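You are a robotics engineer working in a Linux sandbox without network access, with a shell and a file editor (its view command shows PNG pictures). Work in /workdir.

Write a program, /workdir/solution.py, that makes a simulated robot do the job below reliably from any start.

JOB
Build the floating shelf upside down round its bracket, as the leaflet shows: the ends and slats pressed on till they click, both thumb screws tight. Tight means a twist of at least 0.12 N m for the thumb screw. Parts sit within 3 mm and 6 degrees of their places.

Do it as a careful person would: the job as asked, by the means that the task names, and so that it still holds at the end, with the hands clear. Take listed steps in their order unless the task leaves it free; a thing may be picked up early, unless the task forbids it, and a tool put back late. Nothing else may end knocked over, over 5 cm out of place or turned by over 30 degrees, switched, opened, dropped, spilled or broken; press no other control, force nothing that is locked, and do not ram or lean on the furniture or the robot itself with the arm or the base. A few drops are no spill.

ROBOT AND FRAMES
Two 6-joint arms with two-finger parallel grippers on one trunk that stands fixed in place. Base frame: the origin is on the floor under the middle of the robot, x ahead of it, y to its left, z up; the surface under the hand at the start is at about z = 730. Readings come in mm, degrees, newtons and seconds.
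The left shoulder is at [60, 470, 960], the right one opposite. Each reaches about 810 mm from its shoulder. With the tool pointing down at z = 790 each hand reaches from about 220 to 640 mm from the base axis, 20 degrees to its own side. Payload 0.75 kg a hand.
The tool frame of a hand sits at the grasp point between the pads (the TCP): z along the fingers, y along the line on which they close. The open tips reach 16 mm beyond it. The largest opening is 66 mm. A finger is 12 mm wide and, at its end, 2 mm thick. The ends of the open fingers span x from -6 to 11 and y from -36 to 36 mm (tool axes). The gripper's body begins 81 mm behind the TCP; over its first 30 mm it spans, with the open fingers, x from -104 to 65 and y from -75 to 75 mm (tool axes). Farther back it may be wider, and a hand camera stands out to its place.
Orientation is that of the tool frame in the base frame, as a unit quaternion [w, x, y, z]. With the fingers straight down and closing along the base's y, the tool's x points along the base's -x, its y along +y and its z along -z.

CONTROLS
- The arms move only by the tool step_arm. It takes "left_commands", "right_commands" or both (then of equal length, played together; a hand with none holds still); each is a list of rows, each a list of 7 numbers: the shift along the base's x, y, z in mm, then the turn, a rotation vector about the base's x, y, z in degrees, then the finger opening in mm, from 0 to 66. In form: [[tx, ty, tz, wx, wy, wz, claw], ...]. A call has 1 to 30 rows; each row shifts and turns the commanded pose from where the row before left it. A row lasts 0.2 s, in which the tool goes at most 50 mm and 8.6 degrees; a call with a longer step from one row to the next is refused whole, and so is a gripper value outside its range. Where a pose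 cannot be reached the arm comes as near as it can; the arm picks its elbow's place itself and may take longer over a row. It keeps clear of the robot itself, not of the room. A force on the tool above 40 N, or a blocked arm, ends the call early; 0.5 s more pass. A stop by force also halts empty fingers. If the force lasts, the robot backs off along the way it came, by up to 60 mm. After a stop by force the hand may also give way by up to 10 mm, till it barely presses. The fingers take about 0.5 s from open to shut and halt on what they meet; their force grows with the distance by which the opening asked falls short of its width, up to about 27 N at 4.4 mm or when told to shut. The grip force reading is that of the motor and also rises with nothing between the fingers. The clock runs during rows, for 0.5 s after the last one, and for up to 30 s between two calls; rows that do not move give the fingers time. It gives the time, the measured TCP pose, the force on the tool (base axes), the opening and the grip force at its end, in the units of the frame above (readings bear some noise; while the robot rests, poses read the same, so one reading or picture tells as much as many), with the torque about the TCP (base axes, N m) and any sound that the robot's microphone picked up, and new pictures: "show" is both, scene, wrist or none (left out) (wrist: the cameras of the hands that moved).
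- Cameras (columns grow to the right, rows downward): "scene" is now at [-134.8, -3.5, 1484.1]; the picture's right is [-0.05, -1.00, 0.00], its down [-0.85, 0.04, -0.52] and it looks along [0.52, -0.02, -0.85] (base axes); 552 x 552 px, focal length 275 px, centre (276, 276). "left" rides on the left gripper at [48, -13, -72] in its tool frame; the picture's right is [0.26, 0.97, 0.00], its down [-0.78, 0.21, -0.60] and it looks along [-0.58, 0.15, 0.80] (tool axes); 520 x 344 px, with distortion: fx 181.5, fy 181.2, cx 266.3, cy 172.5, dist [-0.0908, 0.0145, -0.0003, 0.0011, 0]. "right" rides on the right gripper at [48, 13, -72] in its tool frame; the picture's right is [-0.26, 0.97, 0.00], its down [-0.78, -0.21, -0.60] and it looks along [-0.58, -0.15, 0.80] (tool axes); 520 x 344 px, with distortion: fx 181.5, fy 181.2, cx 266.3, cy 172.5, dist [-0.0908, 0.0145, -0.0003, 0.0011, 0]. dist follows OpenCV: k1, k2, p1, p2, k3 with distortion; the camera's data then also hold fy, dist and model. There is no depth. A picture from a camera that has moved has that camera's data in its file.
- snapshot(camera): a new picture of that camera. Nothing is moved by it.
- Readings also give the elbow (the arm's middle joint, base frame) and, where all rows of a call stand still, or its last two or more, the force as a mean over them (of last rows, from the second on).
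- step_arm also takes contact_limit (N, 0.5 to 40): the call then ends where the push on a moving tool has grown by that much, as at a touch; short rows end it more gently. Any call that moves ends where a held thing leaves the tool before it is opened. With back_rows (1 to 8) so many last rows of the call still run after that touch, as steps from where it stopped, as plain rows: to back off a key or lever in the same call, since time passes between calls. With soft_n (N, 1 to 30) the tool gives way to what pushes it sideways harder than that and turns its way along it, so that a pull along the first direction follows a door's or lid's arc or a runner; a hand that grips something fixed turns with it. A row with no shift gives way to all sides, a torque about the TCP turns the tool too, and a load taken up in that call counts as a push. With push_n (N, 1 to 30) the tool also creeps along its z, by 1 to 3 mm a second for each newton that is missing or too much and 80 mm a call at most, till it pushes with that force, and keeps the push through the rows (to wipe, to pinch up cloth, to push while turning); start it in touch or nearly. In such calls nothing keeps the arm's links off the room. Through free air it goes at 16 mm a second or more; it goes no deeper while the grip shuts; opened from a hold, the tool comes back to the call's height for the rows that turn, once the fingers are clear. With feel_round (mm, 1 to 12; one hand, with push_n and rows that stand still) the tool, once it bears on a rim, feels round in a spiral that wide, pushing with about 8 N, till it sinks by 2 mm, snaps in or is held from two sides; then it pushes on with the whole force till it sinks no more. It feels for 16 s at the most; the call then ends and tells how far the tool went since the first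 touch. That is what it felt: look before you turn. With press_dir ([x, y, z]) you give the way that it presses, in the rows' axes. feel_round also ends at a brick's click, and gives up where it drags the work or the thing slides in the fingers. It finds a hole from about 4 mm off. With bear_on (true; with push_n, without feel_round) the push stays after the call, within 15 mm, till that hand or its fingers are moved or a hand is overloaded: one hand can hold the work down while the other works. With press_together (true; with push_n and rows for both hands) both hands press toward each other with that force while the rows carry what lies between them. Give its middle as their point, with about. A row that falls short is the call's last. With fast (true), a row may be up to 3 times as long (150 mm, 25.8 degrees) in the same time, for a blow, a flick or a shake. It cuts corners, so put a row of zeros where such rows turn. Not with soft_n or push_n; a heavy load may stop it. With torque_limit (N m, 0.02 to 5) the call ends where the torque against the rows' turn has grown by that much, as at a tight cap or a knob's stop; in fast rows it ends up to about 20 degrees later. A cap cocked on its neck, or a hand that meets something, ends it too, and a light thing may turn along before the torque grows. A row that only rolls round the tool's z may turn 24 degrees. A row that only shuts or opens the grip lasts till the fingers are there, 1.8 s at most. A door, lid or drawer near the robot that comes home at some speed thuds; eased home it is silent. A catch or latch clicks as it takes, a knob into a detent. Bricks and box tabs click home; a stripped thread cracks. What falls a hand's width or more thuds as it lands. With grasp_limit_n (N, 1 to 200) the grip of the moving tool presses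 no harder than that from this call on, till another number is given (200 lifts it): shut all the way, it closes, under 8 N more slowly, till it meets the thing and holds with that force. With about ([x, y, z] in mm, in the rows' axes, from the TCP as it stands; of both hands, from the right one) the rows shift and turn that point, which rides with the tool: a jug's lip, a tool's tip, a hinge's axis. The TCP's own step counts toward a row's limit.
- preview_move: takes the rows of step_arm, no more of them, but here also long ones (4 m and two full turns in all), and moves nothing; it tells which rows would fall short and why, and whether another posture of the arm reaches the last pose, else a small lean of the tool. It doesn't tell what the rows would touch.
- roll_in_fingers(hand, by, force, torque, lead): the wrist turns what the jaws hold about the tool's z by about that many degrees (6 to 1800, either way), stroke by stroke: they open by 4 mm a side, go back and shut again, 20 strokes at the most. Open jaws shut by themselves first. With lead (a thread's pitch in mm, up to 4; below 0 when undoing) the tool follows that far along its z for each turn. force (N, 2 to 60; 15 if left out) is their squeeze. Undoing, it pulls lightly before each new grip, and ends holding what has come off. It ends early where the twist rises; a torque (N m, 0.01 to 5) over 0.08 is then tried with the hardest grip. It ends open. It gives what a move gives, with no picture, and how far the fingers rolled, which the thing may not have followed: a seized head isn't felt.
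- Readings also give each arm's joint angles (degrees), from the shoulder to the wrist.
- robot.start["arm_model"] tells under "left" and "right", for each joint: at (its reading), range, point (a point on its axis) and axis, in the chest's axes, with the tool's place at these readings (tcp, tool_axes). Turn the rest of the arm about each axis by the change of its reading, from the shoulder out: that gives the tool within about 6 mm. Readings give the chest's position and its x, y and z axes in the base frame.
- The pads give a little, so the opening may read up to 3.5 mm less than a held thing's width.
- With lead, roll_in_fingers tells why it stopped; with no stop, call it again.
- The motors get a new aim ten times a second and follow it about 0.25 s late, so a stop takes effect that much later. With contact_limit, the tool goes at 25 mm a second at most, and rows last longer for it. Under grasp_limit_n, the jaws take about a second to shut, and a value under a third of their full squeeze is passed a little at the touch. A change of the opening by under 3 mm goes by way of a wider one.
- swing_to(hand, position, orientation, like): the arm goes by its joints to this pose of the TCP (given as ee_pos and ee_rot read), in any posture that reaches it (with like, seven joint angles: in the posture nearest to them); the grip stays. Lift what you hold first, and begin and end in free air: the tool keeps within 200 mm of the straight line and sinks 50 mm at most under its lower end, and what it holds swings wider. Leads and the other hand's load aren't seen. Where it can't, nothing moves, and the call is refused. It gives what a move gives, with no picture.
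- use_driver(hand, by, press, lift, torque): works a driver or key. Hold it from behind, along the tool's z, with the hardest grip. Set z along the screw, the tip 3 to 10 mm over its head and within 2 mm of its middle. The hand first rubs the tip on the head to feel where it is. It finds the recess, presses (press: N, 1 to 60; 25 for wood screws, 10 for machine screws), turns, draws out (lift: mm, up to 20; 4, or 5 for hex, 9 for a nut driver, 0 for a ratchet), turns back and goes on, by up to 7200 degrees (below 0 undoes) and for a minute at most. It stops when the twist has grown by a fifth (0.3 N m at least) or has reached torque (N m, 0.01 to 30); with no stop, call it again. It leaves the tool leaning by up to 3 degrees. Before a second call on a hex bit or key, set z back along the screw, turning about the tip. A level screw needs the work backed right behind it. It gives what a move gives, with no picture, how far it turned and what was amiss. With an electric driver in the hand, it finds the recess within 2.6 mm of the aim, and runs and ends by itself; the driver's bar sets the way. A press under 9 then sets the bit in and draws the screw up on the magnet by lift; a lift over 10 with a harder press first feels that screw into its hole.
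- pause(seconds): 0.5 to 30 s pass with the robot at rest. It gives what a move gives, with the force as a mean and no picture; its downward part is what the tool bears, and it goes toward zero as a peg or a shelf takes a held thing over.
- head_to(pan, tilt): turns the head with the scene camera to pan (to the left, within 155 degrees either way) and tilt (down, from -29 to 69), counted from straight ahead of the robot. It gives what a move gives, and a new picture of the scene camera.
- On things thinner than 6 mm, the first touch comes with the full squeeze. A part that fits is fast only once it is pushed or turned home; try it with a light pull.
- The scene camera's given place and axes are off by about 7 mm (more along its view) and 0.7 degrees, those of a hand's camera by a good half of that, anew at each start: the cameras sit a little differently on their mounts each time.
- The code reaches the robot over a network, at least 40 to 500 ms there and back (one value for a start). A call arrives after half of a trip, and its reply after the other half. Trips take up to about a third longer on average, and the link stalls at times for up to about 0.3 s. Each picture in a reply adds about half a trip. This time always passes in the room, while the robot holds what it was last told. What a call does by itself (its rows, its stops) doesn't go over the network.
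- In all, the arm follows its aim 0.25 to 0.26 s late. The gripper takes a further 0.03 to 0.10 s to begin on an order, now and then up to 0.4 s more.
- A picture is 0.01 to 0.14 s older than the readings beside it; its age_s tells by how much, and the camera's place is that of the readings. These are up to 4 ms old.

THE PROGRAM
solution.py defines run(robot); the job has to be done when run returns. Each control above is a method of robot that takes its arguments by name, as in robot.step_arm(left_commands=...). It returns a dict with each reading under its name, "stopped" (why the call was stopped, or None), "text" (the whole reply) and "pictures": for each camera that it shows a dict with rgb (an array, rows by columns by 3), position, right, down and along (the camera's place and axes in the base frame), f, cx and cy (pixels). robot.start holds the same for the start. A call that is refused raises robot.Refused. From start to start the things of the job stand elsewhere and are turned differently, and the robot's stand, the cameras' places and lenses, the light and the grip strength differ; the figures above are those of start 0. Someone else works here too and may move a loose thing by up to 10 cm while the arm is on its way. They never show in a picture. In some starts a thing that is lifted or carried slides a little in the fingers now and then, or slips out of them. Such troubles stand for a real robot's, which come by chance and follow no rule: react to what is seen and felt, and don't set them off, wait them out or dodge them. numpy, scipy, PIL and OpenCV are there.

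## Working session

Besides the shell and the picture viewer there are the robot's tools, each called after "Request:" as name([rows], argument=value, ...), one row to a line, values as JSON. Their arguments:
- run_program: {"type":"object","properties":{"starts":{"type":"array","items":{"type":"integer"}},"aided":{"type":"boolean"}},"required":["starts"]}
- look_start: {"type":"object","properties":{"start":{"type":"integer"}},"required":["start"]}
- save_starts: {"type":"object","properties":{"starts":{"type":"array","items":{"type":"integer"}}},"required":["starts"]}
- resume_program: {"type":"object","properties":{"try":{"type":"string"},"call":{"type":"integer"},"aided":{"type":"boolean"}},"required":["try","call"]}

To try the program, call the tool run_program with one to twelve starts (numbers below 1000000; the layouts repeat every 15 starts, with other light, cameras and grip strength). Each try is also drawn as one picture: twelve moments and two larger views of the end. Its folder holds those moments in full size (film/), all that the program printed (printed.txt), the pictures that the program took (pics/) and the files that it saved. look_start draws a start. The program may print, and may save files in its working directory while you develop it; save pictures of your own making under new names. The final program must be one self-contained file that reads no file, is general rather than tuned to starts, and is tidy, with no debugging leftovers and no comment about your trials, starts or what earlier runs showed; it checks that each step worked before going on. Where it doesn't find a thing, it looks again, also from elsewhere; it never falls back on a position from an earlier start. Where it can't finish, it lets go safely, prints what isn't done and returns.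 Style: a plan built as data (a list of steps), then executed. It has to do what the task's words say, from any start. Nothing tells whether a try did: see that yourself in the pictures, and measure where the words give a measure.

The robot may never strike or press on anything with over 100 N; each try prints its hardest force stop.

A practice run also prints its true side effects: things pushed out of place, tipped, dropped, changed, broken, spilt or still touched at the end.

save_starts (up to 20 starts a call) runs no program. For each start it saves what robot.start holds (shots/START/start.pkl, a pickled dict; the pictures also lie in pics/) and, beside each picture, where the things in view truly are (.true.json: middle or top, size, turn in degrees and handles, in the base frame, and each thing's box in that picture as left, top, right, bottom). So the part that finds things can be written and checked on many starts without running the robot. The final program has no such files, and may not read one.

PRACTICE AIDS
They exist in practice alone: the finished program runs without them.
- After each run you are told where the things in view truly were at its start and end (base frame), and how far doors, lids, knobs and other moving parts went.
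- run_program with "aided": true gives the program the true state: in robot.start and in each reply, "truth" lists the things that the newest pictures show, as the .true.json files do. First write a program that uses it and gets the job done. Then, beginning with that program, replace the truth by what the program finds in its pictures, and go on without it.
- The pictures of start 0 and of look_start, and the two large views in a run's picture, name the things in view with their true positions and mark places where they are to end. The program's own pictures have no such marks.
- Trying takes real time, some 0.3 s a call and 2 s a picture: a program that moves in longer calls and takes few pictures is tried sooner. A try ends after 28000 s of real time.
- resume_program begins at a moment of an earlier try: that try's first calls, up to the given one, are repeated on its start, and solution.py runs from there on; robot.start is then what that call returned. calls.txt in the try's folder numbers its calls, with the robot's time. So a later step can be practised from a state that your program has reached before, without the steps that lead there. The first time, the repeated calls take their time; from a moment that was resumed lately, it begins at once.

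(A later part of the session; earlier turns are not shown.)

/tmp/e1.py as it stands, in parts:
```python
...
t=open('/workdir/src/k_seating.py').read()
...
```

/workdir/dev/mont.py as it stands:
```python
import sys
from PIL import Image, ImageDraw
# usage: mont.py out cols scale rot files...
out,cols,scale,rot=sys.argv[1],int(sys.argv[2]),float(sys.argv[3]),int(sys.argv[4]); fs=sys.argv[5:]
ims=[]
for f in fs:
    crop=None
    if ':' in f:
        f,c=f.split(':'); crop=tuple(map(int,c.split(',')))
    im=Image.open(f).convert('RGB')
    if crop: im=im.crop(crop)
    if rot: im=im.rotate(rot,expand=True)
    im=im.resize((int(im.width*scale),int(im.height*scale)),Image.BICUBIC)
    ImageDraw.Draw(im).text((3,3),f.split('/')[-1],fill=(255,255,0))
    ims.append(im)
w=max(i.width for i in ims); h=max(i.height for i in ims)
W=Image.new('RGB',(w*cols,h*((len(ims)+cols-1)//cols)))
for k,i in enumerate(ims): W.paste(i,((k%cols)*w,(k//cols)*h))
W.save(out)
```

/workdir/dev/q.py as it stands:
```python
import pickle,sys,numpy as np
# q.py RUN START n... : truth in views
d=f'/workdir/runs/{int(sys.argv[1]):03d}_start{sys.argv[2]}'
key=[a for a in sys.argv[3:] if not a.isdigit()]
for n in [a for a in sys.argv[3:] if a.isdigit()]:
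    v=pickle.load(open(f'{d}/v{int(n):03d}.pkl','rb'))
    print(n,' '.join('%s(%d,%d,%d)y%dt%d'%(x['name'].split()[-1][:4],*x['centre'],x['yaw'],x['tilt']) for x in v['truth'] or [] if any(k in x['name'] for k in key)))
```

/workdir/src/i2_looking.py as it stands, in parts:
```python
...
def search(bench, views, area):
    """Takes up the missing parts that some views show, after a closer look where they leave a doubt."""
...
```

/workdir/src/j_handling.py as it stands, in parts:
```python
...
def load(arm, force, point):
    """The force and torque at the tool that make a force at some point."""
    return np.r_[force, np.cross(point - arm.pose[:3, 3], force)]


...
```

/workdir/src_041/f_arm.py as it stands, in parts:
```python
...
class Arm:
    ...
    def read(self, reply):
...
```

```bash
cd /workdir; cat src/m_plan*; cat dev/hooks.py; cat dev/build.py
```

```text
# ---------------------------------------------------------------- the plan

PANEL_X, TRIES = 16.0, 6
PRESS_SPOTS = {END: [(0, 0, 32)], SLAT: [(150, 0, 6), (-150, 0, 6)], DRILLED: [(150, 0, 6), (-150, 0, 6)]}


def reach_cost(bench, place):
    """How hard the work is for the arms with the panel in a pose."""
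    total, bush_costs = 0, []
    for step in PLAN:
        if step.act is fit:
            part = next(part for part in bench.kit if part.name == step.name)
            costs = np.array([Stop(bench, part, place @ seat, 1).costs for seat in alike(part.shape, step.seat)])
            costs += [grasp.cost for grasp in GRASPS[part.shape]]
            if step.how is seat_slat:
                costs += Stop(bench, part, part.pose).costs
            total += min(costs.min(), 40)
            bush_costs += [costs.min((0, 2)).sum()] * (part.shape is SCREW)
        elif step.act is tighten:
            tools = np.array(alike(SCREW, place @ step.seat @ shift(z=20) @ DOWN))
            total += 2 * min(strain(arm, tools).min() for arm in bench.arms)
    return total + min(bush_costs)


def lane_to(bench, target, part):
    """What must be free of a part for the panel to slide to a pose, and for the hands to work there."""
    margin = {END: 16, SCREW: 16, RIB: 4, SPAR: 4}.get(part.shape, 1)
    return [Body(PANEL.surround(margin), [Link(between(bench.panel.pose, target, share))]) for share in (0.1, 0.5, 1)]


def panel_target(bench):
    """Where on the board the panel is best reached, with the fewest things in its way."""
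    options = [bench.board.pose @ shift(PANEL_X, y) for y in range(-30, 61, 5)]
    costs = [reach_cost(bench, place) + 1.5 * sum(in_zone(part, lane_to(bench, place, part)) for part in bench.loose())
             for place in options]
    say('targets', np.round(costs, 1))
    return options[np.argmin(costs)]


def perched(bench):
    """The thumb screws that hang on the edge of their block, from where they may fall and roll out of reach."""
    necks = {part: carry(inverse(bench.block.pose) @ part.pose, [18 * Z]) for part in bench.loose("thumb screw")}
    return [part for part, neck in necks.items()
            if tilt(part.pose) < 30 and BLOCK.clearance(neck)[0] < 9 and norm((neck - BLOCK_HOLES)[:, :2]).min() > 6]


def screws_are_safe(bench, step):
    return bench.tries[step.what] > 1 or not perched(bench)


def panel_is_near(bench, step):
    if bench.target is None:
        return False
    begun = any(part.seat is not None for part in bench.kit)
    miss = gap(bench.target, bench.panel.pose)
    return (begun and bench.tries[step.what] > 1) or any(part.shape is SLAT and part.fast for part in bench.kit) or (
        norm(miss[:2]) < (18 if begun else 9) and abs(miss[5]) < (8 if begun else 4))


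def bring_panel(bench, _):
    if bench.target is None:
        bench.target = panel_target(bench)
    for part in bench.loose():
        clear(bench, lane_to(bench, bench.target, part), [part])
    drag(bench, bench.target)


def seat_for(bench, part, seat):
    """The pose in a seat that is nearest to a part's own. A screw keeps its depth."""
    seat = min(alike(part.shape, bench.panel.pose @ seat), key=lambda each: norm(gap(each, part.pose)[3:]))
    return seat @ shift(z=gap(seat, part.pose)[2].clip(-22, -10) * (part.shape is SCREW))


def lies_in(bench, part, seat):
    misses = carry(part.pose, part.shape.corners) - carry(seat_for(bench, part, seat), part.shape.corners)
    return not part.misfit and norm(misses[:, :2]).max() < 2.5 and abs(misses[:, 2]).max() < 3.5


def settle(bench, part, seat):
    """Takes a part to be in a seat. One that has yet to click stays as high as it was seen."""
    part.put(part.pose if part.shape in PRESS_SPOTS and not part.fast else seat_for(bench, part, seat), bench.panel)
    part.seat = seat


def fit(bench, step):
    """Brings a part to its seat and seats it, unless it lies there already. What has clicked stays."""
    part = next((part for part in bench.loose(step.name) if lies_in(bench, part, step.seat)), None)
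    if part is None:
        job = Seating(bench, *fetch(bench, step.name, step.seat, step.lift))
        part = job.part
        try:
            step.how(job)
        finally:
            if job.clicked and part.shape in PRESS_SPOTS:
                part.fast = True
                settle(bench, part, step.seat)
                if job.arm.held:
                    let_go(bench, job.arm, bench.panel)
    settle(bench, part, step.seat)


def press_home(bench, step):
    """Presses on a part till it clicks, or is found to have clicked before."""
    part = bench.part_in(step.seat)
    clicked = any(press(bench, carry(step.seat, spot)) for spot in PRESS_SPOTS[part.shape])
    part.fast = clicked or bench.clicks > sum(other.fast and other.shape in PRESS_SPOTS for other in bench.kit)
    if not part.fast:
        part.seat, part.misfit = None, True
        raise Trouble(f"the {part.name} did not click")
    settle(bench, part, step.seat)


def is_fitted(bench, step):
    return bench.part_in(step.seat) is not None


def is_fast(bench, step):
    return is_fitted(bench, step) and bench.part_in(step.seat).fast


Step = collections.namedtuple("Step", "what act done name seat how lift", defaults=(None, None, None, 0.0))
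ACROSS = turn(Z, 90)
END_SEATS = {"right": shift(-4, DOWELS[0], 10), "left": shift(-4, DOWELS[1], 10)}
SLAT_SEATS = {"plain slat": shift(24, 0, 42) @ ACROSS, "drilled slat": shift(-32, 0, 42) @ ACROSS}
BUSHES = {"right": shift(-32, ARMS[0], 48), "left": shift(-32, ARMS[1], 48)}
PLAN = [
    Step("find the board and the panel", lambda bench, _: get_bearings(bench), lambda bench, _: bench.surveyed),
    Step("find the parts", lambda bench, _: find_missing(bench), lambda bench, _: not bench.missing()),
    Step("stand the thumb screws safely", lambda bench, _: carry_off(bench, perched(bench)[0], []), screws_are_safe),
    Step("slide the panel within reach of both hands", bring_panel, panel_is_near),
    *[Step(f"set the {side} rib in its groove", fit, is_fitted, "rib", shift(-4, y, 5), seat_rib)
      for side, y in zip(("right", "middle", "left"), GROOVES)],
    Step("set the spar across the ribs", fit, is_fitted, "spar", shift(-4, 0, 10) @ ACROSS, seat_spar),
    *[step for side, seat in END_SEATS.items() for step in (
        Step(f"set the {side} end on its dowels", fit, is_fitted, "end", seat, seat_end),
        Step(f"press the {side} end till it clicks", press_home, is_fast, "end", seat))],
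    Step("slide the bracket through the spar", fit, is_fitted, "bracket", shift(-8.5, 0, 10.3), seat_bracket),
    *[step for name, seat in SLAT_SEATS.items() for step in (
        Step(f"set the {name} on its dowels", fit, is_fitted, name, seat, seat_slat, 7.0),
        Step(f"press the {name} till it clicks", press_home, is_fast, name, seat))],
    *[step for side, seat in BUSHES.items() for step in (
        Step(f"put the {side} thumb screw in", fit, is_fitted, "thumb screw", seat, seat_screw, -THREAD_START),
        Step(f"tighten the {side} thumb screw", tighten, is_fast, "thumb screw", seat))],
]


def free_hand(bench, arm):
    """Gets a hand empty and clear after some trouble. A part that it still holds is put back."""
    part = arm.held
    arm.send([], rest=3)
    if part and not holds(arm, part.grasp.width):
        arm.held = None
        part.lose()
    if arm.held and part is not bench.panel and part.refuge is not None:
        refuge, part.refuge = part.refuge, None
        if arm.pose[2, 3] < BOARD_Z + 100:
            lift(bench, arm)
        put_down(bench, arm, refuge)
    elif arm.pose[2, 3] < BOARD_Z + 90 or arm.held:
        let_go(bench, arm)


def recover(bench):
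    """Frees the hands. One that has come up to the other's part draws back first."""
    for arm in sorted(bench.arms, key=lambda arm: arm.held is not None):
        for _ in range(3):
            try:
                if not arm.held and norm((arm.pose - arm.other.pose)[:3, 3]) < 2 * STAND_OFF:
                    arm.grip(arm.width + 16)
                    arm.glide(arm.pose @ shift(z=-STAND_OFF / 2), 8)
                    park(bench, arm)
                free_hand(bench, arm)
                arm.opening = FULL_OPENING
                park(bench, arm)
                arm.pin_command()
                break
            except Exception as trouble:
                print("While freeing a hand:", trouble)
                say('TROUBLE2', trouble, '' if isinstance(trouble, Trouble) else traceback.format_exc())


def next_step(bench):
    for part in bench.unsteady():
        if part.absences > 1:
            say('ABSENT', part.name)
            part.lose()
    return next((step for step in PLAN if not step.done(bench, step)), None)


def run(robot):
    bench = Bench(robot)
    tries = bench.tries
    for _ in range(4 * len(PLAN)):
        step, bench.leg = next_step(bench), None
        if step is None or tries[step.what] == TRIES:
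            break
        say('STEP', step.what)
        try:
            step.act(bench, step)
            tries[step.what] = 0 if step.done(bench, step) else tries[step.what] + 1
        except Exception as trouble:
            print(f"Could not {step.what}: {trouble}")
            say('TROUBLE', step.what, trouble, '' if isinstance(trouble, Trouble) else traceback.format_exc())
            tries[step.what] += 1
            bench.failed_legs += [bench.leg] if bench.leg else []
            recover(bench)
    for arm in bench.arms:
        try:
            park(bench, arm)
        except Trouble as trouble:
            print("While clearing the hands:", trouble)
    undone = [step.what for step in PLAN if not step.done(bench, step)]
    print("Not done: " + "; ".join(undone) if undone else "The shelf is built, and both thumb screws are tight.")
import pickle,os,time,traceback
np.set_printoptions(precision=2,suppress=True,linewidth=220)
START=int(os.getcwd().split('start')[-1]) if 'start' in os.getcwd() else 0
LOG=open('dev.txt','w',buffering=1) if 'start' in os.getcwd() else None
STATE={'t':0,'n':0,'calls':0}
def NOTE(*a): pass
def say(*a): print('[%d c%d]'%(STATE['t'],STATE['calls']),*[('%.2f'%x if isinstance(x,(float,np.floating)) else re.sub(r'(?<=\[) +|(?<= ) +| +(?=\])','',str(x))) for x in a],file=LOG)
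def _draw(view,s=1.5):
    im=cv2.resize(np.ascontiguousarray(view.rgb[...,::-1]),None,fx=s,fy=s,interpolation=cv2.INTER_CUBIC)
    for m in gather([view],None,2,4):
        hit=(m.strength*np.exp(-.5*(m.offsets/.9)**4)).max(1)
        for p,h in zip(m.pixels,hit): cv2.circle(im,tuple(np.int32(((p+.5)*s-.5)*16)),12,(0,255,0) if h>.3 else (255,0,255),-1,cv2.LINE_AA,4)
    return np.ascontiguousarray(im[::-1,::-1]) if view.rgb.shape[0]!=view.rgb.shape[1] else im
_look=Bench.look
def _hook_look(self,arm,sought=None,*a,**k):
    t=time.process_time(); before=arm.pose; old={p:p.link.value for p in self.bodies}; v=_look(self,arm,sought,*a,**k); t=time.process_time()-t
    STATE['n']+=1; n=STATE['n']; im=_draw(v); cv2.putText(im,'%d t%d %s'%(n,STATE['t'],arm.hand),(4,14),0,.5,(0,255,255),1); cv2.imwrite('v%03d.jpg'%n,im)
    txt=' '.join('%s:%.2f/%d%s'%(p.name,*agreement([v],p),str(gap(old[p],p.link.value).round(1))+_terr(p)) for p in dict.fromkeys([*(sought or {}),*([arm.held] if arm.held else [])]) if p in old)
    txt+=''.join(' ABS:%s%d'%(p.name[:4],p.absences) for p in self.unsteady() if p.absences)
    say('  look',n,arm.hand[0],'%.1fs'%t,gap(before,arm.pose).round(1),'P%.2f/%d B%.2f/%d'%(*agreement([v],self.panel),*agreement([v],self.board)),txt)
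    pickle.dump(dict(rgb=v.rgb,focal=v.focal,centre=v.centre,dist=v.dist,tool=arm.pose,mount=arm.mount.value,width=arm.width,hand=arm.hand,truth=STATE.get('truth'),old=[old.get(p) for p in self.parts],board=self.board.pose,block=self.block.pose,joints=arm.joints,errors=arm.errors,parts=[(p.name,p.pose,'arm' if isinstance(p.on,Arm) else p.on and p.on.name) for p in self.parts]),open('v%03d.pkl'%n,'wb'))
    return v
Bench.look=_hook_look
CL=[]; _call=Arm.call
def _hook_call(self,control,**o):
    q=self.joints; r=_call(self,control,**o); CL.append((self.hand,control,o,q,self.joints,self.aim,self.wound,self.held and self.held.name,r['stopped'],r.get(self.hand+'_force'))); len(CL)%200 or pickle.dump(CL,open('cl.pkl','wb')); STATE['t']=r['t']; STATE['calls']+=1
    extra=[l for l in r['text'].split('\n') if not any(l.startswith(k) for k in ('t:','left_','right_','left j','right j','chest','head pan','truth'))]
    if extra or r['stopped']: say('  >>',control,' | '.join(extra)[:300])
    return r
Arm.call=_hook_call
_view=Bench.view
class _Tap:
    def __init__(s,r): s.r=r
    def snapshot(s,**k): x=s.r.snapshot(**k); STATE['truth']=x.get('truth') or []; return x
def _hook_view(self,arm):
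    STATE['calls']+=1; r=self.robot; self.robot=_Tap(r)
    try: return _view(self,arm)
    finally: self.robot=r
def _terr(p):
    T=[x for x in STATE.get('truth',[]) if dict(slat='plain',end='end piece').get(p.name,p.name) in x['name'] and p.name not in('board','block')]
    if not T: return ''
    x=min(T,key=lambda x:norm(p.middle-x['centre'])); tilt=np.degrees(np.arccos(np.clip(p.pose[2,2],-1,1)))
    return ' E%s t%.1f/%d'%(str((p.middle-x['centre']).round(1)),tilt,x['tilt'])
Bench.view=_hook_view
def tru(arm,*keys):
    return ' '.join('%s(%d,%d,%d)y%dt%d'%(k[0],*x['centre'],x['yaw'],x['tilt']) for k in keys for x in arm.reply.get('truth') or [] if k in x['name'])

_run=run
def run(robot):
    t=time.process_time()
    try: _run(robot)
    except Exception: say('CRASH',traceback.format_exc())
    say('END cpu',time.process_time()-t)

# ---- practice only: starts 1000..1999 let parts fall on purpose
if 1000<=START<2000:
    _rng=np.random.default_rng(START); _take=take_hold; _follow=Arm.follow; DOOM={'n':0}
    def take_hold(arm,part,grasp,refuge):
        _take(arm,part,grasp,refuge)
        if part.name!='panel' and DOOM['n']<5 and _rng.random()<(0.45 if 'slat' in part.name or 'screw' in part.name or part.name in('bracket','spar') else 0.2): DOOM['t']=STATE['t']+_rng.uniform(1,13); DOOM['part']=part
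        else: DOOM['part']=None
    def _doomed_follow(self,path,rest=0,push=None,**o):
        if self.held and self.held is DOOM.get('part') and STATE['t']+0.2*len(path)+0.5>DOOM['t']:
            DOOM['part']=None
            if push is None and not np.isnan(path).any():
                k=int(np.clip((DOOM['t']-STATE['t'])/0.2,1,len(path))); _follow(self,path[:k]); DOOM['n']+=1
                say('DROP',self.held.name,self.held.middle)
                self.grip(min(self.width+12,66)); self.send([],rest=3); self.grip(0); self.start_afresh()
                raise Trouble('dropped on purpose')
        return _follow(self,path,rest,push,**o)
    Arm.follow=_doomed_follow
import glob,sys
# build.py [upto-letter] [extra files]: concatenates src into solution.py
up=sys.argv[1] if len(sys.argv)>1 else 'z'
t=''.join(open(f).read().rstrip('\n')+'\n\n\n' for f in sorted(glob.glob('/workdir/src/*.py')) if f.split('/')[-1][0]<=up)+''.join(open(f).read().rstrip('\n')+'\n\n\n' for f in sys.argv[2:])
open('/workdir/solution.py','w').write(t.rstrip('\n')+'\n'); compile(t,'solution.py','exec'); print(t.count('\n'),'lines')
```

```bash
cd /workdir; cat dev/w.sh dev/step.sh dev/v.sh; dev/step.sh 042 37 'left rib' | cut -c1-220 | head -60; grep targets runs/042_start37/dev.txt
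```

```text
#!/bin/bash
# w.sh RUN START t0 t1 [width]
awk -F'[][ ]' -v a=$3 -v b=$4 '/^\[/{on=($2>=a && $2<=b)} on' /workdir/runs/$(printf %03d $1)_start$2/dev.txt | sed 's/np.float64//g; s/-0\. /0 /g; s/\. / /g; s/\.\]/]/g; s/ c[0-9]*\]/]/; s/\(0\.[0-9][0-9]\)[0-9]*/\1/g' | cut -c1-${5:-200}
#!/bin/bash
# step.sh RUN START 'pattern' [width] : log of steps whose name matches
awk -v p="$3" '/ STEP /{on=($0 ~ p)} on' /workdir/runs/$(printf %03d $1)_start$2/dev.txt | grep -v 'stops so far: [0-9]*, the hardest at [0-9]* N$' | sed 's/np.float64//g; s/-0\. /0 /g; s/\. / /g; s/\.\]/]/g; s/ c[0-9]*\]/]/; s/\(0\.[0-9][0-9]\)[0-9]*/\1/g' | cut -c1-${4:-200}
#!/bin/bash
# v.sh RUN START cols scale n... : marked views -> pics/a.png
d=/workdir/runs/$(printf %03d $1)_start$2; c=$3; s=$4; shift 4
python /workdir/dev/mont.py /workdir/pics/a.png $c $s 0 $(for n in "$@"; do printf "$d/v%03d.jpg " $n; done)
[242 c122] targets [inf inf inf inf inf inf inf inf inf 16. 15.1 14.5 14.2 14.1 15.5 15.3 15.2 15.2 15.3]awk: fatal: cannot open file `/workdir/runs/034_start37/dev.txt' for reading: No such file or directory
```

```bash
cd /workdir; dev/step.sh 42 37 'left rib' 220 | head -60; dev/v.sh 42 37 2 0.75 96 97 98 99
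```

```text
[529] STEP set the left rib in its groove
[529] LEG rib 2.14 left Stop [-27 0 29 174 0 47] [488.42 3.27 744] -1.52
[540]  look 94 l 0.2s [0.2 -0.5 -0.4 0.1 -0.1 0] P0.84/87 B0.45/94 rib:0.74/94[-1.2 1.5 0 0 0 -0.4] E[1.6 8.6 0.5] t0.0/0
[544]  look 95 l 0.2s [-0.2 -0.2 0 0 -0.1 0] P0.63/8 B0.86/127 rib:0.82/107[0 0.2 0 0 0 -0] E[1.5 8.4 0.5] t0.0/0
[547]  look 96 l 0.1s [-0.2 -0.2 -0.1 -0.1 0 -0.1] P0.55/13 B0.95/96 rib:0.71/135[-0.1 -0.8 0 0 0 -0.2] E[1.7 9.2 0.5] t0.0/0
[551] at rib [-0.74 -0.56 -0.18 -0.04 -0.29 0.12]
[552] width 10.70 32.10
[555]  look 97 l 0.2s [-0.1 0.1 -0.1 0 -0.1 0.1] P0.90/72 B0.93/67 rib:0.18/154[-0.1 -0.3 0.2 0.2 -0.3 -0.5] E[-9.6 10.1 29.1] t0.3/46
[565]  look 98 l 0.3s [-0.9 0.3 -0.8 0 -0.2 -0.2] P0.69/415 B0.53/70 panel:0.69/415[0.9 -0.7 0 0 0 0.1] E[-0.4 7.7 0] t0.0/0 rib:0.19/155[-2.2 0.6 0.4 0.2 1.7 1] E[8.8 4.4 21.6] t5.1/39
[568]  look 99 l 0.1s [-0.4 0.1 -0.5 -0.1 0 0] P0.14/310 B0.49/71 rib:0.59/141[-0.7 -0.3 -4.9 -0.1 0.7 -0.6] E[-3.6 7.8 5.7] t6.2/4 ABS:rib1 ABS:rib1
[570]  look 100 l 0.1s [-0.1 0.3 -0.1 0.1 0 0.1] P0.15/343 B0.52/65 rib:0.58/140[-0.6 -0.1 -0.7 -0.1 0.9 -0.1] E[-4.1 7.6 5.4] t5.4/4 ABS:rib2 ABS:rib2
[571] hover [-1.96 -2 10.83] [-1.52 -1.46 10.01]
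[573]  bear [-1.54 -1.57] 3 [-0.7 -1.1 9.9 2.9 2.8 0.1] r(504,-123,762)y-97t0 r(511,-63,762)y83t0 r(494,-4,767)y89t3
[574]  bear [-0.98 -1] 3.00 [0.4 -0.7 9.8 2.9 2.8 -0.1] r(504,-123,762)y-97t0 r(511,-63,762)y83t0 r(495,-4,767)y89t3
[576]  bear [-0.42 -0.43] 3.00 [1.2 -0.8 9.7 2.8 2.7 0.1] r(504,-123,762)y-97t0 r(511,-64,762)y83t0 r(496,-4,767)y90t3
[578]  bear [0.14 0.14] 3.00 [1.8 -0.7 9.8 2.9 2.7 0.1] r(504,-123,762)y-97t0 r(511,-64,762)y83t0 r(496,-4,767)y90t3
[580]  bear [0.7 0.72] 3.00 [2.2 -0.6 9.7 2.9 2.7 0.1] r(504,-123,762)y-97t0 r(511,-64,762)y83t0 r(497,-4,767)y90t3
[582]  bear [1.26 1.29] 3.00 [3.2 -0.2 9.8 3.1 2.7 0.1] r(504,-123,762)y-97t0 r(511,-64,762)y83t0 r(498,-4,767)y90t4
[584]  bear [1.82 1.86] 3.00 [3.8 0 9.8 3 2.6 -0] r(504,-123,762)y-97t0 r(511,-64,762)y83t0 r(498,-5,767)y90t4
[586]  bear [2.38 2.43] 3.00 [5.2 0.3 9.7 3.1 2.7 0.4] r(505,-124,762)y-97t0 r(511,-64,762)y83t0 r(500,-5,767)y90t4
[588]  bear [2.93 3] 3.00 [6 0.2 9.6 3.1 2.6 0.2] r(505,-124,762)y-97t0 r(512,-64,762)y83t0 r(500,-5,767)y90t4
[590]  bear [3.49 3.58] 3.00 [6.6 0.4 9.4 3.2 2.7 0.2] r(505,-124,762)y-97t0 r(512,-64,762)y83t0 r(501,-5,767)y90t4
[592]  bear [4.05 4.15] 3.00 [7.4 0.5 9.2 3.1 2.7 0.3] r(505,-124,762)y-97t0 r(512,-64,762)y83t0 r(502,-5,767)y90t4
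[593]  bear [8.44 0.51] 5 [10.1 0.1 8.5 0.2 -0.4 0.1] r(505,-124,762)y-97t0 r(512,-64,762)y83t0 r(502,-4,767)y90t1
[594]  bear [10.11 0.11] 1.00 [10.3 0.1 8.5 0.2 -0.3 -0.1] r(505,-124,762)y-97t0 r(512,-64,762)y83t0 r(503,-5,767)y90t1
[599]  look 101 l 0.3s [-0.5 0 -0.6 -0.1 0 -0.1] P0.16/364 B0.71/105 panel:0.16/364[-0.9 -0.8 0 0 0 -1.8] E[-24 7.3 0] t0.0/0 ABS:rib1 ABS:rib3 ABS:rib3
[599]  look 102 l 0.2s [-0.2 0 0.1 0.1 -0.1 0.1] P0.58/303 B0.55/104 panel:0.58/303[-0.9 0.8 0 0 0 -0.1] E[-2.8 7.5 0] t0.0/0 ABS:rib2
[599]  look 103 l 0.2s [0 0 -0.1 0 0 0] P0.55/316 B0.59/104 rib:0.08/126[0.9 0.3 -0.2 -0.1 1.1 -0.1] E[15.2 -1.3 -4.7] t1.1/0 ABS:rib3
[599] FINAL rib [0.88 0.31 -0.16 -0.05 1.12 -0.08] high 0.78 ((0.08), 126)
[599] TROUBLE set the left rib in its groove the rib is not seen in its place 
[726] STEP set the left rib in its groove
[726] LEG rib 2.53 left Stop [22 0 32 172 0 -54] [518.89 2.68 744] 172.49
[729]  look 116 l 0.2s [0.3 -0.4 -0.1 0.2 -0.1 0.1] P0.88/130 B0.63/233 rib:0.77/97[0.1 -0.4 0 0 0 0.3] E[0.8 8.5 0.5] t0.0/0
[734]  look 117 l 0.1s [-0.4 -0.2 -0.8 0.1 0 -0] P0.00/0 B0.73/68 rib:0.70/132[-0.3 0.1 0 0 0 -0.1] E[0.4 8.7 0.5] t0.0/0
[736]  look 118 l 0.1s [0 0 -0.2 0 0 -0] P0.00/0 B0.60/76 rib:0.67/135[-0.2 -0.1 0 0 0 -0] E[0.2 8.6 0.5] t0.0/0
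[740] at rib [-0.26 0.56 -0.58 -0.15 0.28 0.28]
[742] width 11.00 31.90
[744]  look 119 l 0.1s [-0.1 0.1 -0.1 0 0 0] P0.00/0 B0.71/68 rib:0.76/84[-0.2 -0.1 0 0.6 0.2 0] E[0.3 9 0.2] t0.5/0
[753]  look 120 l 0.3s [-0.1 -0.5 0 0 0.1 0] P0.62/498 B0.60/11 panel:0.62/498[-0.6 -0.2 0 0 0 -0.1] E[-1.8 7.7 0] t0.0/0 rib:0.65/81[-0.7 0 -2 -0.2 -2.6 0.1] E[0.7 7.3 -0.6] t6.8/7
[755]  look 121 l 0.3s [0 -0.3 -0.3 0 -0.1 0.1] P0.64/467 B0.58/13 rib:0.70/81[0 -0.1 0 -0.2 0 -0] E[0.7 7.4 -0.4] t4.5/5
[757]  look 122 l 0.2s [0.1 -0.1 -0.1 0 0 -0] P0.63/465 B0.51/5 rib:0.76/79[0.1 0 0.1 -0.2 0 -0.1] E[0.9 7.5 -0.7] t4.6/5
[759] hover [-2.2 -1.73 10.83] [-3.25 -1.38 9.85]
[760]  bear [-1.73 -1.36] 3 [-4.4 -0.9 3.8 -3.5 -3.4 -0.5] r(505,-124,762)y-97t0 r(512,-64,762)y83t0 r(514,-5,766)y82t5
[762]  bear [-1.1 -0.86] 4.50 [-1.7 -0.1 2.1 -2.3 -1.7 -0.2] r(505,-124,762)y-97t0 r(512,-64,762)y83t0 r(516,-5,765)y83t4
[764]  bear [-0.47 -0.37] 4.50 [-0.6 0.1 2.1 -1.3 -0.6 -0.2] r(505,-124,762)y-97t0 r(512,-64,762)y83t0 r(517,-5,765)y83t3
[766]  bear [0.16 0.12] 4.50 [0.8 0.5 2.2 -0.2 0.3 -0.3] r(505,-124,762)y-97t0 r(512,-65,762)y83t0 r(517,-5,765)y83t3
[767]  bear [1.79 0.54] 5 [1 0.4 2.2 -0.2 0.3 -0.2] r(505,-124,762)y-97t0 r(512,-65,762)y83t0 r(518,-5,765)y83t3
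[768]  bear [0.98 0.39] 1.00 [1.2 0.5 2.4 -0.2 0.3 -0.2] r(505,-124,762)y-97t0 r(512,-65,762)y83t0 r(518,-5,765)y83t3
[773]  look 123 l 0.2s [0.1 -0.1 0.1 0 0 0] P0.56/449 B0.51/19 panel:0.56/449[0.5 -0.1 0 0 0 -0.1] E[-1.6 7.1 0] t0.0/0
[773]  look 124 l 0.2s [-0.3 -0.1 -0.2 0 0 -0] P0.57/448 B0.58/17 rib:0.72/121[-0.4 -0.3 0.7 -0.2 -1.9 0.1] E[1.5 7.2 -1.8] t1.9/3
[773] FINAL rib [-0.36 -0.28 0.73 -0.18 -1.86 0.06] high 2.31 ((0.72), 121)
```

View /workdir/pics/a.png

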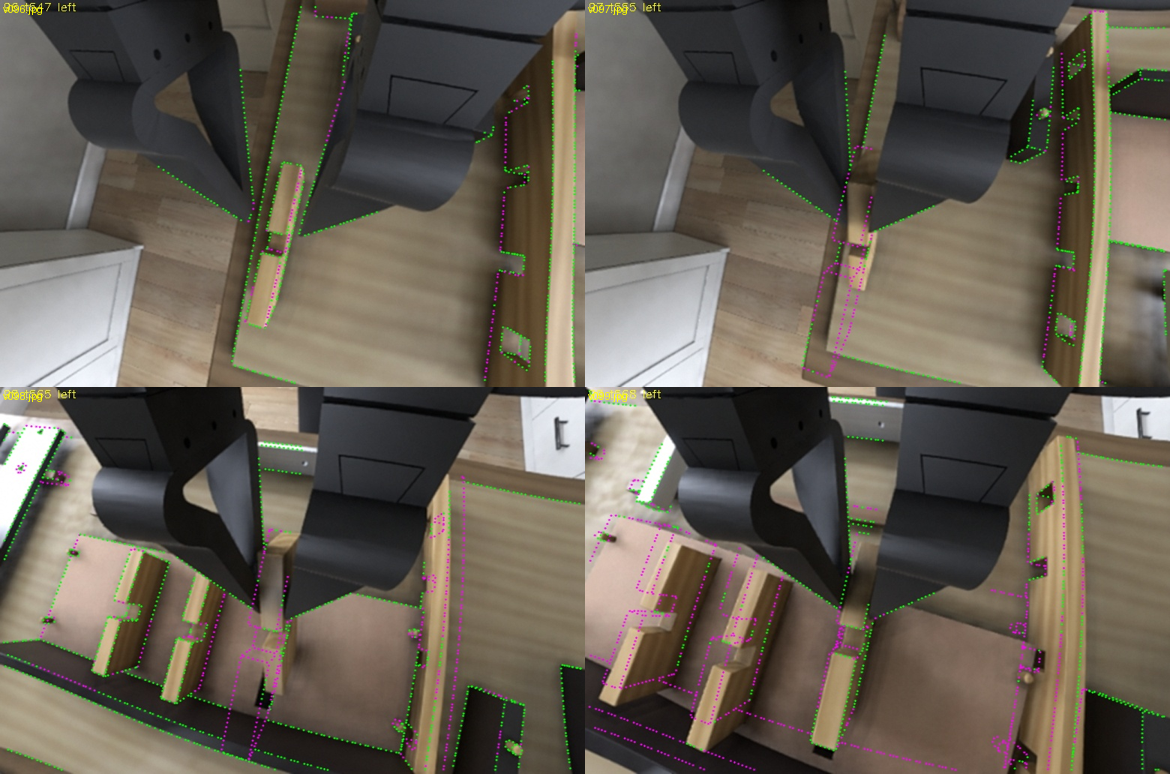

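```bash
cd /workdir; cat > dev/heldstat.py <<'E'
import glob,pickle,re,sys,numpy as np,collections
rows=[]
for d in sorted(sum([glob.glob('/workdir/runs/%03d_start*'%int(r)) for r in sys.argv[1:]],[])):
    try: L=open(d+'/dev.txt').read().split('\n')
    except Exception: continue
    for l in L:
        m=re.search(r'look (\d+) ([lr])',l)
        if not m: continue
        items=re.findall(r'([a-z]+):(\d\.\d\d)/(\d+)\[[^\]]*\](?: E\[([^\]]*)\] t([\d.]+)/(\d+))?',l)
        if not items: continue
        name,a,n,E,t0,t1=items[-1]
        if name in('panel','board','block') or not E: continue
        if float(a)>0.5: rows.append((name,float(a),int(n),None)); continue
        v=pickle.load(open(d+'/v%03d.pkl'%int(m.group(1)),'rb'))
        if any(p[2]=='arm' and name in p[0] for p in v['parts']): rows.append((name,float(a),int(n),(d.split('/')[-1],int(m.group(1)),E,t0,t1)))
print(collections.Counter(r[0] for r in rows))
for r in sorted(rows,key=lambda r:r[1]):
    if r[1]<0.4: print(r)
E
python dev/heldstat.py 40 41 42 | cut -c1-120 | head -90
```

```text
Counter({'rib': 723, 'screw': 654, 'bracket': 502, 'end': 469, 'slat': 303, 'spar': 163})
('rib', 0.18, 154, ('042_start37', 97, '-9.6 10.1 29.1', '0.3', '46'))
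('rib', 0.19, 155, ('042_start37', 98, '8.8 4.4 21.6', '5.1', '39'))
('slat', 0.2, 165, ('040_start18', 125, '-12.5 -22.4 10.', '3.5', '11'))
('rib', 0.22, 151, ('041_start36', 74, '9.8 19.7 29.', '4.1', '36'))
('slat', 0.23, 165, ('040_start18', 126, '-12.7 -22.5 10.2', '3.4', '11'))
('end', 0.25, 153, ('041_start37', 155, '4.8 7.8 13.5', '2.2', '2'))
('end', 0.28, 153, ('041_start37', 153, '4.1 8.3 13.8', '2.2', '2'))
('rib', 0.29, 153, ('040_start18', 33, '-10.7 -25.3 17.', '0.1', '32'))
('screw', 0.29, 24, ('040_start18', 150, '18.7 -44.8 62.5', '1.5', '180'))
('rib', 0.3, 154, ('040_start18', 34, '-11. -24.2 14.7', '0.7', '27'))
('end', 0.3, 153, ('041_start37', 152, '6.3 8. 12.8', '3.0', '1'))
('end', 0.3, 152, ('041_start37', 154, '4.2 8.2 13.', '2.1', '2'))
('end', 0.32, 153, ('041_start37', 156, '4.8 7.2 13.7', '1.8', '2'))
('rib', 0.33, 164, ('040_start18', 55, '-11.3 -23.8 13.7', '6.2', '27'))
('screw', 0.34, 46, ('041_start43', 302, '-12.4 4.6 -2.', '5.4', '27'))
('screw', 0.35, 49, ('041_start43', 303, '-13. 4.9 -1.', '4.8', '26'))
('screw', 0.38, 44, ('041_start43', 193, '-10.2 2.7 -0.9', '7.2', '0'))
('screw', 0.38, 40, ('041_start43', 300, '-12.7 5.9 -1.9', '0.9', '23'))
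```

```bash
cd /workdir; dev/w.sh 42 37 1150 1260 190 | grep -v 'look.* P0.[5-9]' | head -50; echo; dev/w.sh 42 46 1085 1130 190 | head -30
```

```text
[1154] press 5 [-1.77 -1.25 2.72] s(542,-69,785)y-97t0 s(476,-348,754)y0t0
[1156] press 9 [-1.72 -1.17 2.38] s(542,-69,785)y-97t0 s(476,-348,754)y0t0
[1157]  >> step_arm heard: snap
[1157] press 14 [-1.43 -1.31 2.18] s(542,-69,784)y-97t0 s(476,-348,754)y0t0
[1162]  look 186 l 0.3s [0 0.1 -0.1 -0.1 -0.1 0.1] P0.43/135 B0.89/240 panel:0.43/135[0.2 -0.1 0 0 0 0.1] E[-1.8 7.3 0] t0.0/0
[1162] STEP set the drilled slat on its dowels
[1162] LEG drilled slat 1.90 right Stop [6 0 17 0 -162 -0] [484.44 -54.5 781] -97.54
[1182] at drilled slat [0.45 -0.03 0.41 0.06 -0.02 0.14]
[1183] width 54.70 31.70
[1186]  >> step_arm stopped in row 9 (right hand): the held thing left the tool; the commanded pose is now the measured one
[1186] TROUBLE set the drilled slat on its dowels the right arm was stopped: stopped in row 9 (right hand): the held thing left the tool; the commanded pose is now the measured one 
[1198] STEP find the parts
[1216]  look 193 r 0.1s [0.2 -0.3 -0.4 0 0 0] P0.42/198 B0.58/364 
[1216] found drilled slat 0.94 [471.12 -341.24 754] 0.00
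[1216] STEP set the drilled slat on its dowels
[1216] LEG drilled slat 2.00 right Stop [0 0 19 178 0 -28] [485.64 -54.64 781] -97.23
[1236] at drilled slat [-0.89 -0.13 -0.39 -0.06 0.02 -0.02]
[1238] width 54.40 31.90
[1245]  >> step_arm stopped in row 17 (right hand): the held thing left the tool; the commanded pose is now the measured one
[1245] TROUBLE set the drilled slat on its dowels the right arm was stopped: stopped in row 17 (right hand): the held thing left the tool; the commanded pose is now the measured one 
[1253] STEP find the parts

[1086]  look 149 r 0.2s [-0.1 -0.1 0.2 0 0 0.1] P0.54/37 B0.34/154 plain slat:0.77/174[0.5 0 0 0 0 -0] E[-6.4 -2.9 0] t0.0/0
[1092] at plain slat [-0.01 -0.02 0.91 -0.06 0.07 0.07]
[1093] width 54.80 32.80
[1096]  look 150 r 0.1s [0.1 -0.4 -0.4 -0.1 0.1 -0.1] P0.51/48 B0.51/90 plain slat:0.89/152[0.1 0 -0.1 0.1 -0.3 0] E[-6.9 -4 0] t0.2/0
[1101]  look 151 r 0.2s [0.5 -0.3 -0.6 -0.1 0.1 0] P0.54/71 B0.65/269 panel:0.54/71[-0.3 0.3 0 0 0 0.7] E[-5.8 -3.2 0] t0.0/0 plain slat:0.76/152[0 0.1 0.2 0 0.1 -0.1] E[-7 -1.9 1] t3.5/3
[1104]  look 152 r 0.2s [0.1 0 -0.1 -0.1 0.1 -0] P0.25/80 B0.67/245 plain slat:0.64/151[0 -0.1 0 0 0 -0.1] E[-6.8 -2.1 1.2] t3.6/3
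[1106]  look 153 r 0.1s [0 0.1 0 -0.1 0.1 -0] P0.36/88 B0.70/221 plain slat:0.64/151[0 -0.1 0 0 0 0] E[-7.6 -1.9 0.8] t3.6/3
[1108] hover [0 -0.5 8] [1.01 -1.09 7.28]
[1110]  bear (0, 0) 2.50 [1.6 0.2 6.5 3.5 0.5 0] p(476,6,790)y-85t3
[1112]  bear [0.85 -0.85] 3 [1.9 1.2 6.6 3.6 0.4 0.2] p(477,6,790)y-85t3
[1115]  bear [1.41 -1.41] 3 [1.8 2.3 6.5 4.1 0.8 0.3] p(478,6,789)y-84t4
[1117]  bear [1.98 -1.98] 3 [0.8 0.8 6.7 3.8 0.3 0.1] p(476,5,790)y-85t3
[1120]  bear [2.4 -2.4] 3 [0.8 0.1 6.5 3.3 0.2 -0.1] p(476,5,790)y-85t3
[1122]  bear [0.71 -0.71] 3 [1.1 1.7 6.2 3.9 0.4 0.3] p(477,5,789)y-85t4
[1124]  bear [1.1 1.72] 2 [1 1.8 6.5 3.6 0.1 0.3] p(477,6,790)y-85t3
[1129]  look 154 r 0.2s [0.2 -0.1 -0.5 0 0 0.1] P0.32/174 B0.67/293 panel:0.32/174[0.5 -0.1 0 0 0 0] E[-5.6 -3.1 0] t0.0/0
[1129]  look 155 r 0.2s [0.3 0 -0.4 0 0 -0] P0.32/143 B0.61/297 plain slat:0.48/169[0.1 0 3.3 0 0.4 0.3] E[-7.7 -3.2 -1.7] t0.4/2
[1129] FINAL plain slat [0.08 0 3.32 0 0.44 0.27] high 4.63 ((0.47), 169)
[1129] TROUBLE set the plain slat on its dowels the plain slat is not seen in its place 
```

```bash
cd /workdir; dev/v.sh 42 46 2 0.8 151 152 154 155; python dev/q.py 42 46 151,155 panel 2>&1 | tail -4
```

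```text
(no output)
```

View /workdir/pics/a.png

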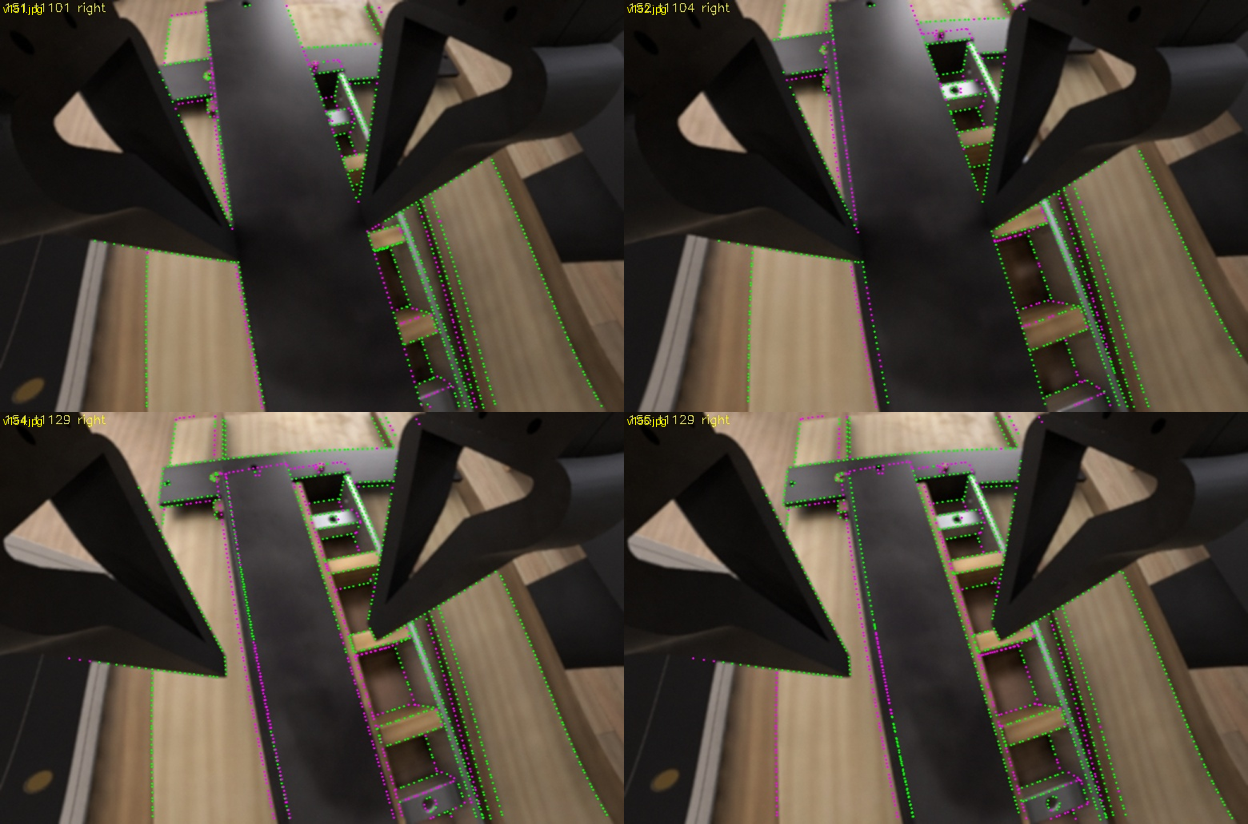

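```bash
cd /workdir; cat runs/04[012]_start*/dev.txt | grep TROUBLE | sed 's/^\[[^]]*\] TROUBLE2* //; s/stopped in row [0-9]* ([a-z]* hand)//; s/; the commanded.*//; s/\(left\|right\|middle\) //g' | cut -c1-130 | sort | uniq -c | sort -rn | head -50; for s in 35 36 37 38 39 40 41 42 43 44; do dev/step.sh 41 $s 'slat' 150 | grep -E 'hover|bear|FINAL|snap' | sed 's/\[[0-9]*\] *//' | awk '/hover/{printf "\n%s ",$0} /bear/{n++; last=$0} /FINAL/{printf "n=%d %s | %s", n, substr(last,index(last," [")+1,60), substr($0,1,70); n=0}'; done
```

```text
     22 put the thumb screw in no hand can bring the thumb screw to its place 
     12 set the rib in its groove no hand can bring the rib to its place 
      9 find the parts not found: drilled slat 
      6 tighten the thumb screw the arm does not reach 
      6 slide the panel within reach of both hands there is no other place for the drilled slat 
      6 find the parts not found: spar 
      6 find the parts not found: plain slat 
      5 put the thumb screw in the fingers missed the thumb screw 
      4 put the thumb screw in the thumb screw is not where it was 
      3 stand the thumb screws safely the thumb screw did not find its hole 
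      3 press the end on the arm was stopped: : the held thing the tool
      3 press the drilled slat on the arm was stopped: : the held thing the tool
      2 stand the thumb screws safely the thumb screw is not seen in its place 
      2 slide the panel within reach of both hands there is no other place for the spar 
      2 slide the bracket through the spar the bracket's arms did not find the windows 
      2 set the spar across the ribs the spar is not where it was 
      2 set the rib in its groove the rib rides on the rim of its groove 
      2 set the drilled slat on its dowels the arm was stopped: : the held thing the tool
      2 put the thumb screw in the thumb screw did not find its hole 
      2 put the thumb screw in the arm was stopped: : the held thing the tool
      2 press the drilled slat on the arm was stopped: : the force on the tool passed its limit at 47 N (the readings are from after the s
      2 press the drilled slat on the arm was stopped: : the force on the tool passed its limit at 46 N (the readings are from after the s
      2 find the parts not found: thumb screw 
      1 the thumb screw is not where it was 
      1 the thumb screw did not find its hole 
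      1 the arm does not reach 
      1 set the spar across the ribs the arm was stopped: it does not reach 
      1 set the rib in its groove the rib is not seen in its place 
      1 set the plain slat on its dowels the plain slat is not seen in its place 
      1 press the plain slat on the arm was stopped: : the held thing the tool
      1 press the drilled slat till it clicks the drilled slat did not click 
      1 press the drilled slat on the arm was stopped: : the force on the tool passed its limit at 44 N (the readings are from after the s
      1 find the parts not found: rib 

hover [0 -0.5 8] [0.87 1.06 9.88] n=7 [0.77 0.96] 2 [1.1 1.3 5.7 -3.5 0 0.3] p(503,-21,789)y-87t3 | FINAL plain slat [0.39 0.33 0.6 0.03 -0.33 0.42] high 1.59 ((0.70), 15
hover [0 -0.5 8] [0.23 0.61 7.04] n=7 [2.2 -1.41] 2 [2.2 -1.1 5.2 -3.4 -0.1 -0.2] d(444,-24,788)y- | FINAL drilled slat [0.32 -0.33 1 0.02 -0.03 -0.15] high 1.09 ((0.86), 
hover [0 -0.5 8] [1.1 0.11 9.03] n=7 [1.51 -0.76] 2 [1.6 -0.9 5.4 3.6 -0.1 -0] p(516,-62,789)y-91 | FINAL plain slat [-0.07 0.21 0.84 -0.02 -0.26 0] high 1.62 ((0.77), 16
hover [0 -0.5 8] [0.49 -1.53 8.18] n=7 [1.47 -1.08] 2 [1.5 -1 3.8 3.3 0.1 -0.3] d(460,-62,787)y-91t | FINAL drilled slat [-0.27 -0.38 1.24 0.01 0.15 -0.18] high 1.68 ((0.83
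hover [0 -0.5 8] [-0.01 -1.29 7.34] n=7 [0.03 0.67] 2 [0.3 0.7 3.8 -3.3 0.1 -0.2] p(514,-185,788)y-9 | FINAL plain slat [0.17 0.04 1.58 -0.02 -0.02 -0.12] high 1.64 ((0.69),
hover [0 -0.5 8] [0.89 -0.87 7.39] n=7 [1.93 0.98] 2 [1.9 0.9 6.3 3.4 0 0.1] d(464,-184,789)y91t2 | FINAL drilled slat [0.3 -0.21 1.27 0.01 -0.14 -0.32] high 1.70 ((0.80)
hover [0 -0.5 8] [0.77 -1.24 8.75] n=7 [1.98 0.1] 2 [2.2 0 5.6 3.5 0.2 -0.1] p(471,-67,788)y-91t2 | FINAL plain slat [-0.15 -0.22 1.85 -0.03 -0.06 0.18] high 2.04 ((0.75)
hover [0 -0.5 8] [-0.61 0.28 7.47] n=7 [1.41 0.29] 2 [1.9 1.8 5.6 3.5 0 0] p(516,-26,789)y-89t2 | FINAL plain slat [-0.05 -0.79 1.54 0.01 -0.14 0.28] high 1.97 ((0.69),
hover [0 -0.5 8] [1.07 -1.22 8.64] n=7 [1.55 -0.36] 2 [1.6 0 5.1 3.2 -0.2 0.1] d(459,-28,789)y-89t3 | FINAL drilled slat [0.36 0.01 1.19 -0.01 0.24 -0.11] high 1.91 ((0.88)
hover [0 -0.5 8] [0.01 0.1 8.1] n=7 [1.28 0.52] 2 [1.5 0.7 5.3 3.4 0 -0.1] p(473,-65,789)y-92t1 | FINAL plain slat [0.13 -0.26 2.05 0.05 -0.51 0.39] high 3.58 ((0.70), 
hover [0 -0.5 8] [0.29 -3.13 8.02] 
hover [0 -0.5 8] [-0.36 -0.76 7.33] n=7 [1.9 0.52] 2 [2.2 0.6 5.3 3.5 0 0.1] p(519,-42,788)y-91t2 | FINAL plain slat [0.04 -0.59 3.2 0.05 0.39 0.37] high 4.39 ((0.73), 16
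hover [0 -0.5 8] [0.14 -1.42 7.35] n=7 [1.76 0.02] 2 [1.7 0 5.2 3.7 0 -0.2] d(464,-41,788)y-91t3 | FINAL drilled slat [-0.45 -0.37 1.61 0 0.16 -0.14] high 2.09 ((0.87), 
hover [0 -0.5 8] [-0.59 -1.32 7.34] n=7 [2.15 1.05] 2 [2.5 1 5.5 3 0.1 -0.1] p(518,-42,789)y-88t2 | FINAL plain slat [0.23 0.33 0.01 0 -0.34 -0.17] high 1.00 ((0.72), 166
hover [0 -0.5 8] [-1.13 -0.84 7.27] n=7 [1.91 -0.46] 2 [1.9 -0.3 5.1 3.2 0.3 0] d(467,-42,788)y-87t2 | FINAL drilled slat [-0.18 0.13 1.65 0.01 0.27 -0.04] high 2.45 ((0.84)
hover [0 -0.5 8] [-1.19 -0.44 6.96] n=7 [0.98 0.15] 2 [1.1 0.2 4.2 -3.6 -0.2 0.2] p(471,-51,789)y-91 | FINAL plain slat [-0.03 0.66 2.33 0.03 -0.49 0.33] high 3.79 ((0.85), 
hover [0 -0.5 8] [-0.22 -1.14 6.7] n=7 [1.92 -0.4] 2 [1.9 -0.3 4 3.3 0 0.2] d(415,-49,787)y-91t2 | FINAL drilled slat [-0.47 -0.3 1.42 -0.01 -0.01 -0.05] high 1.45 ((0.8
```

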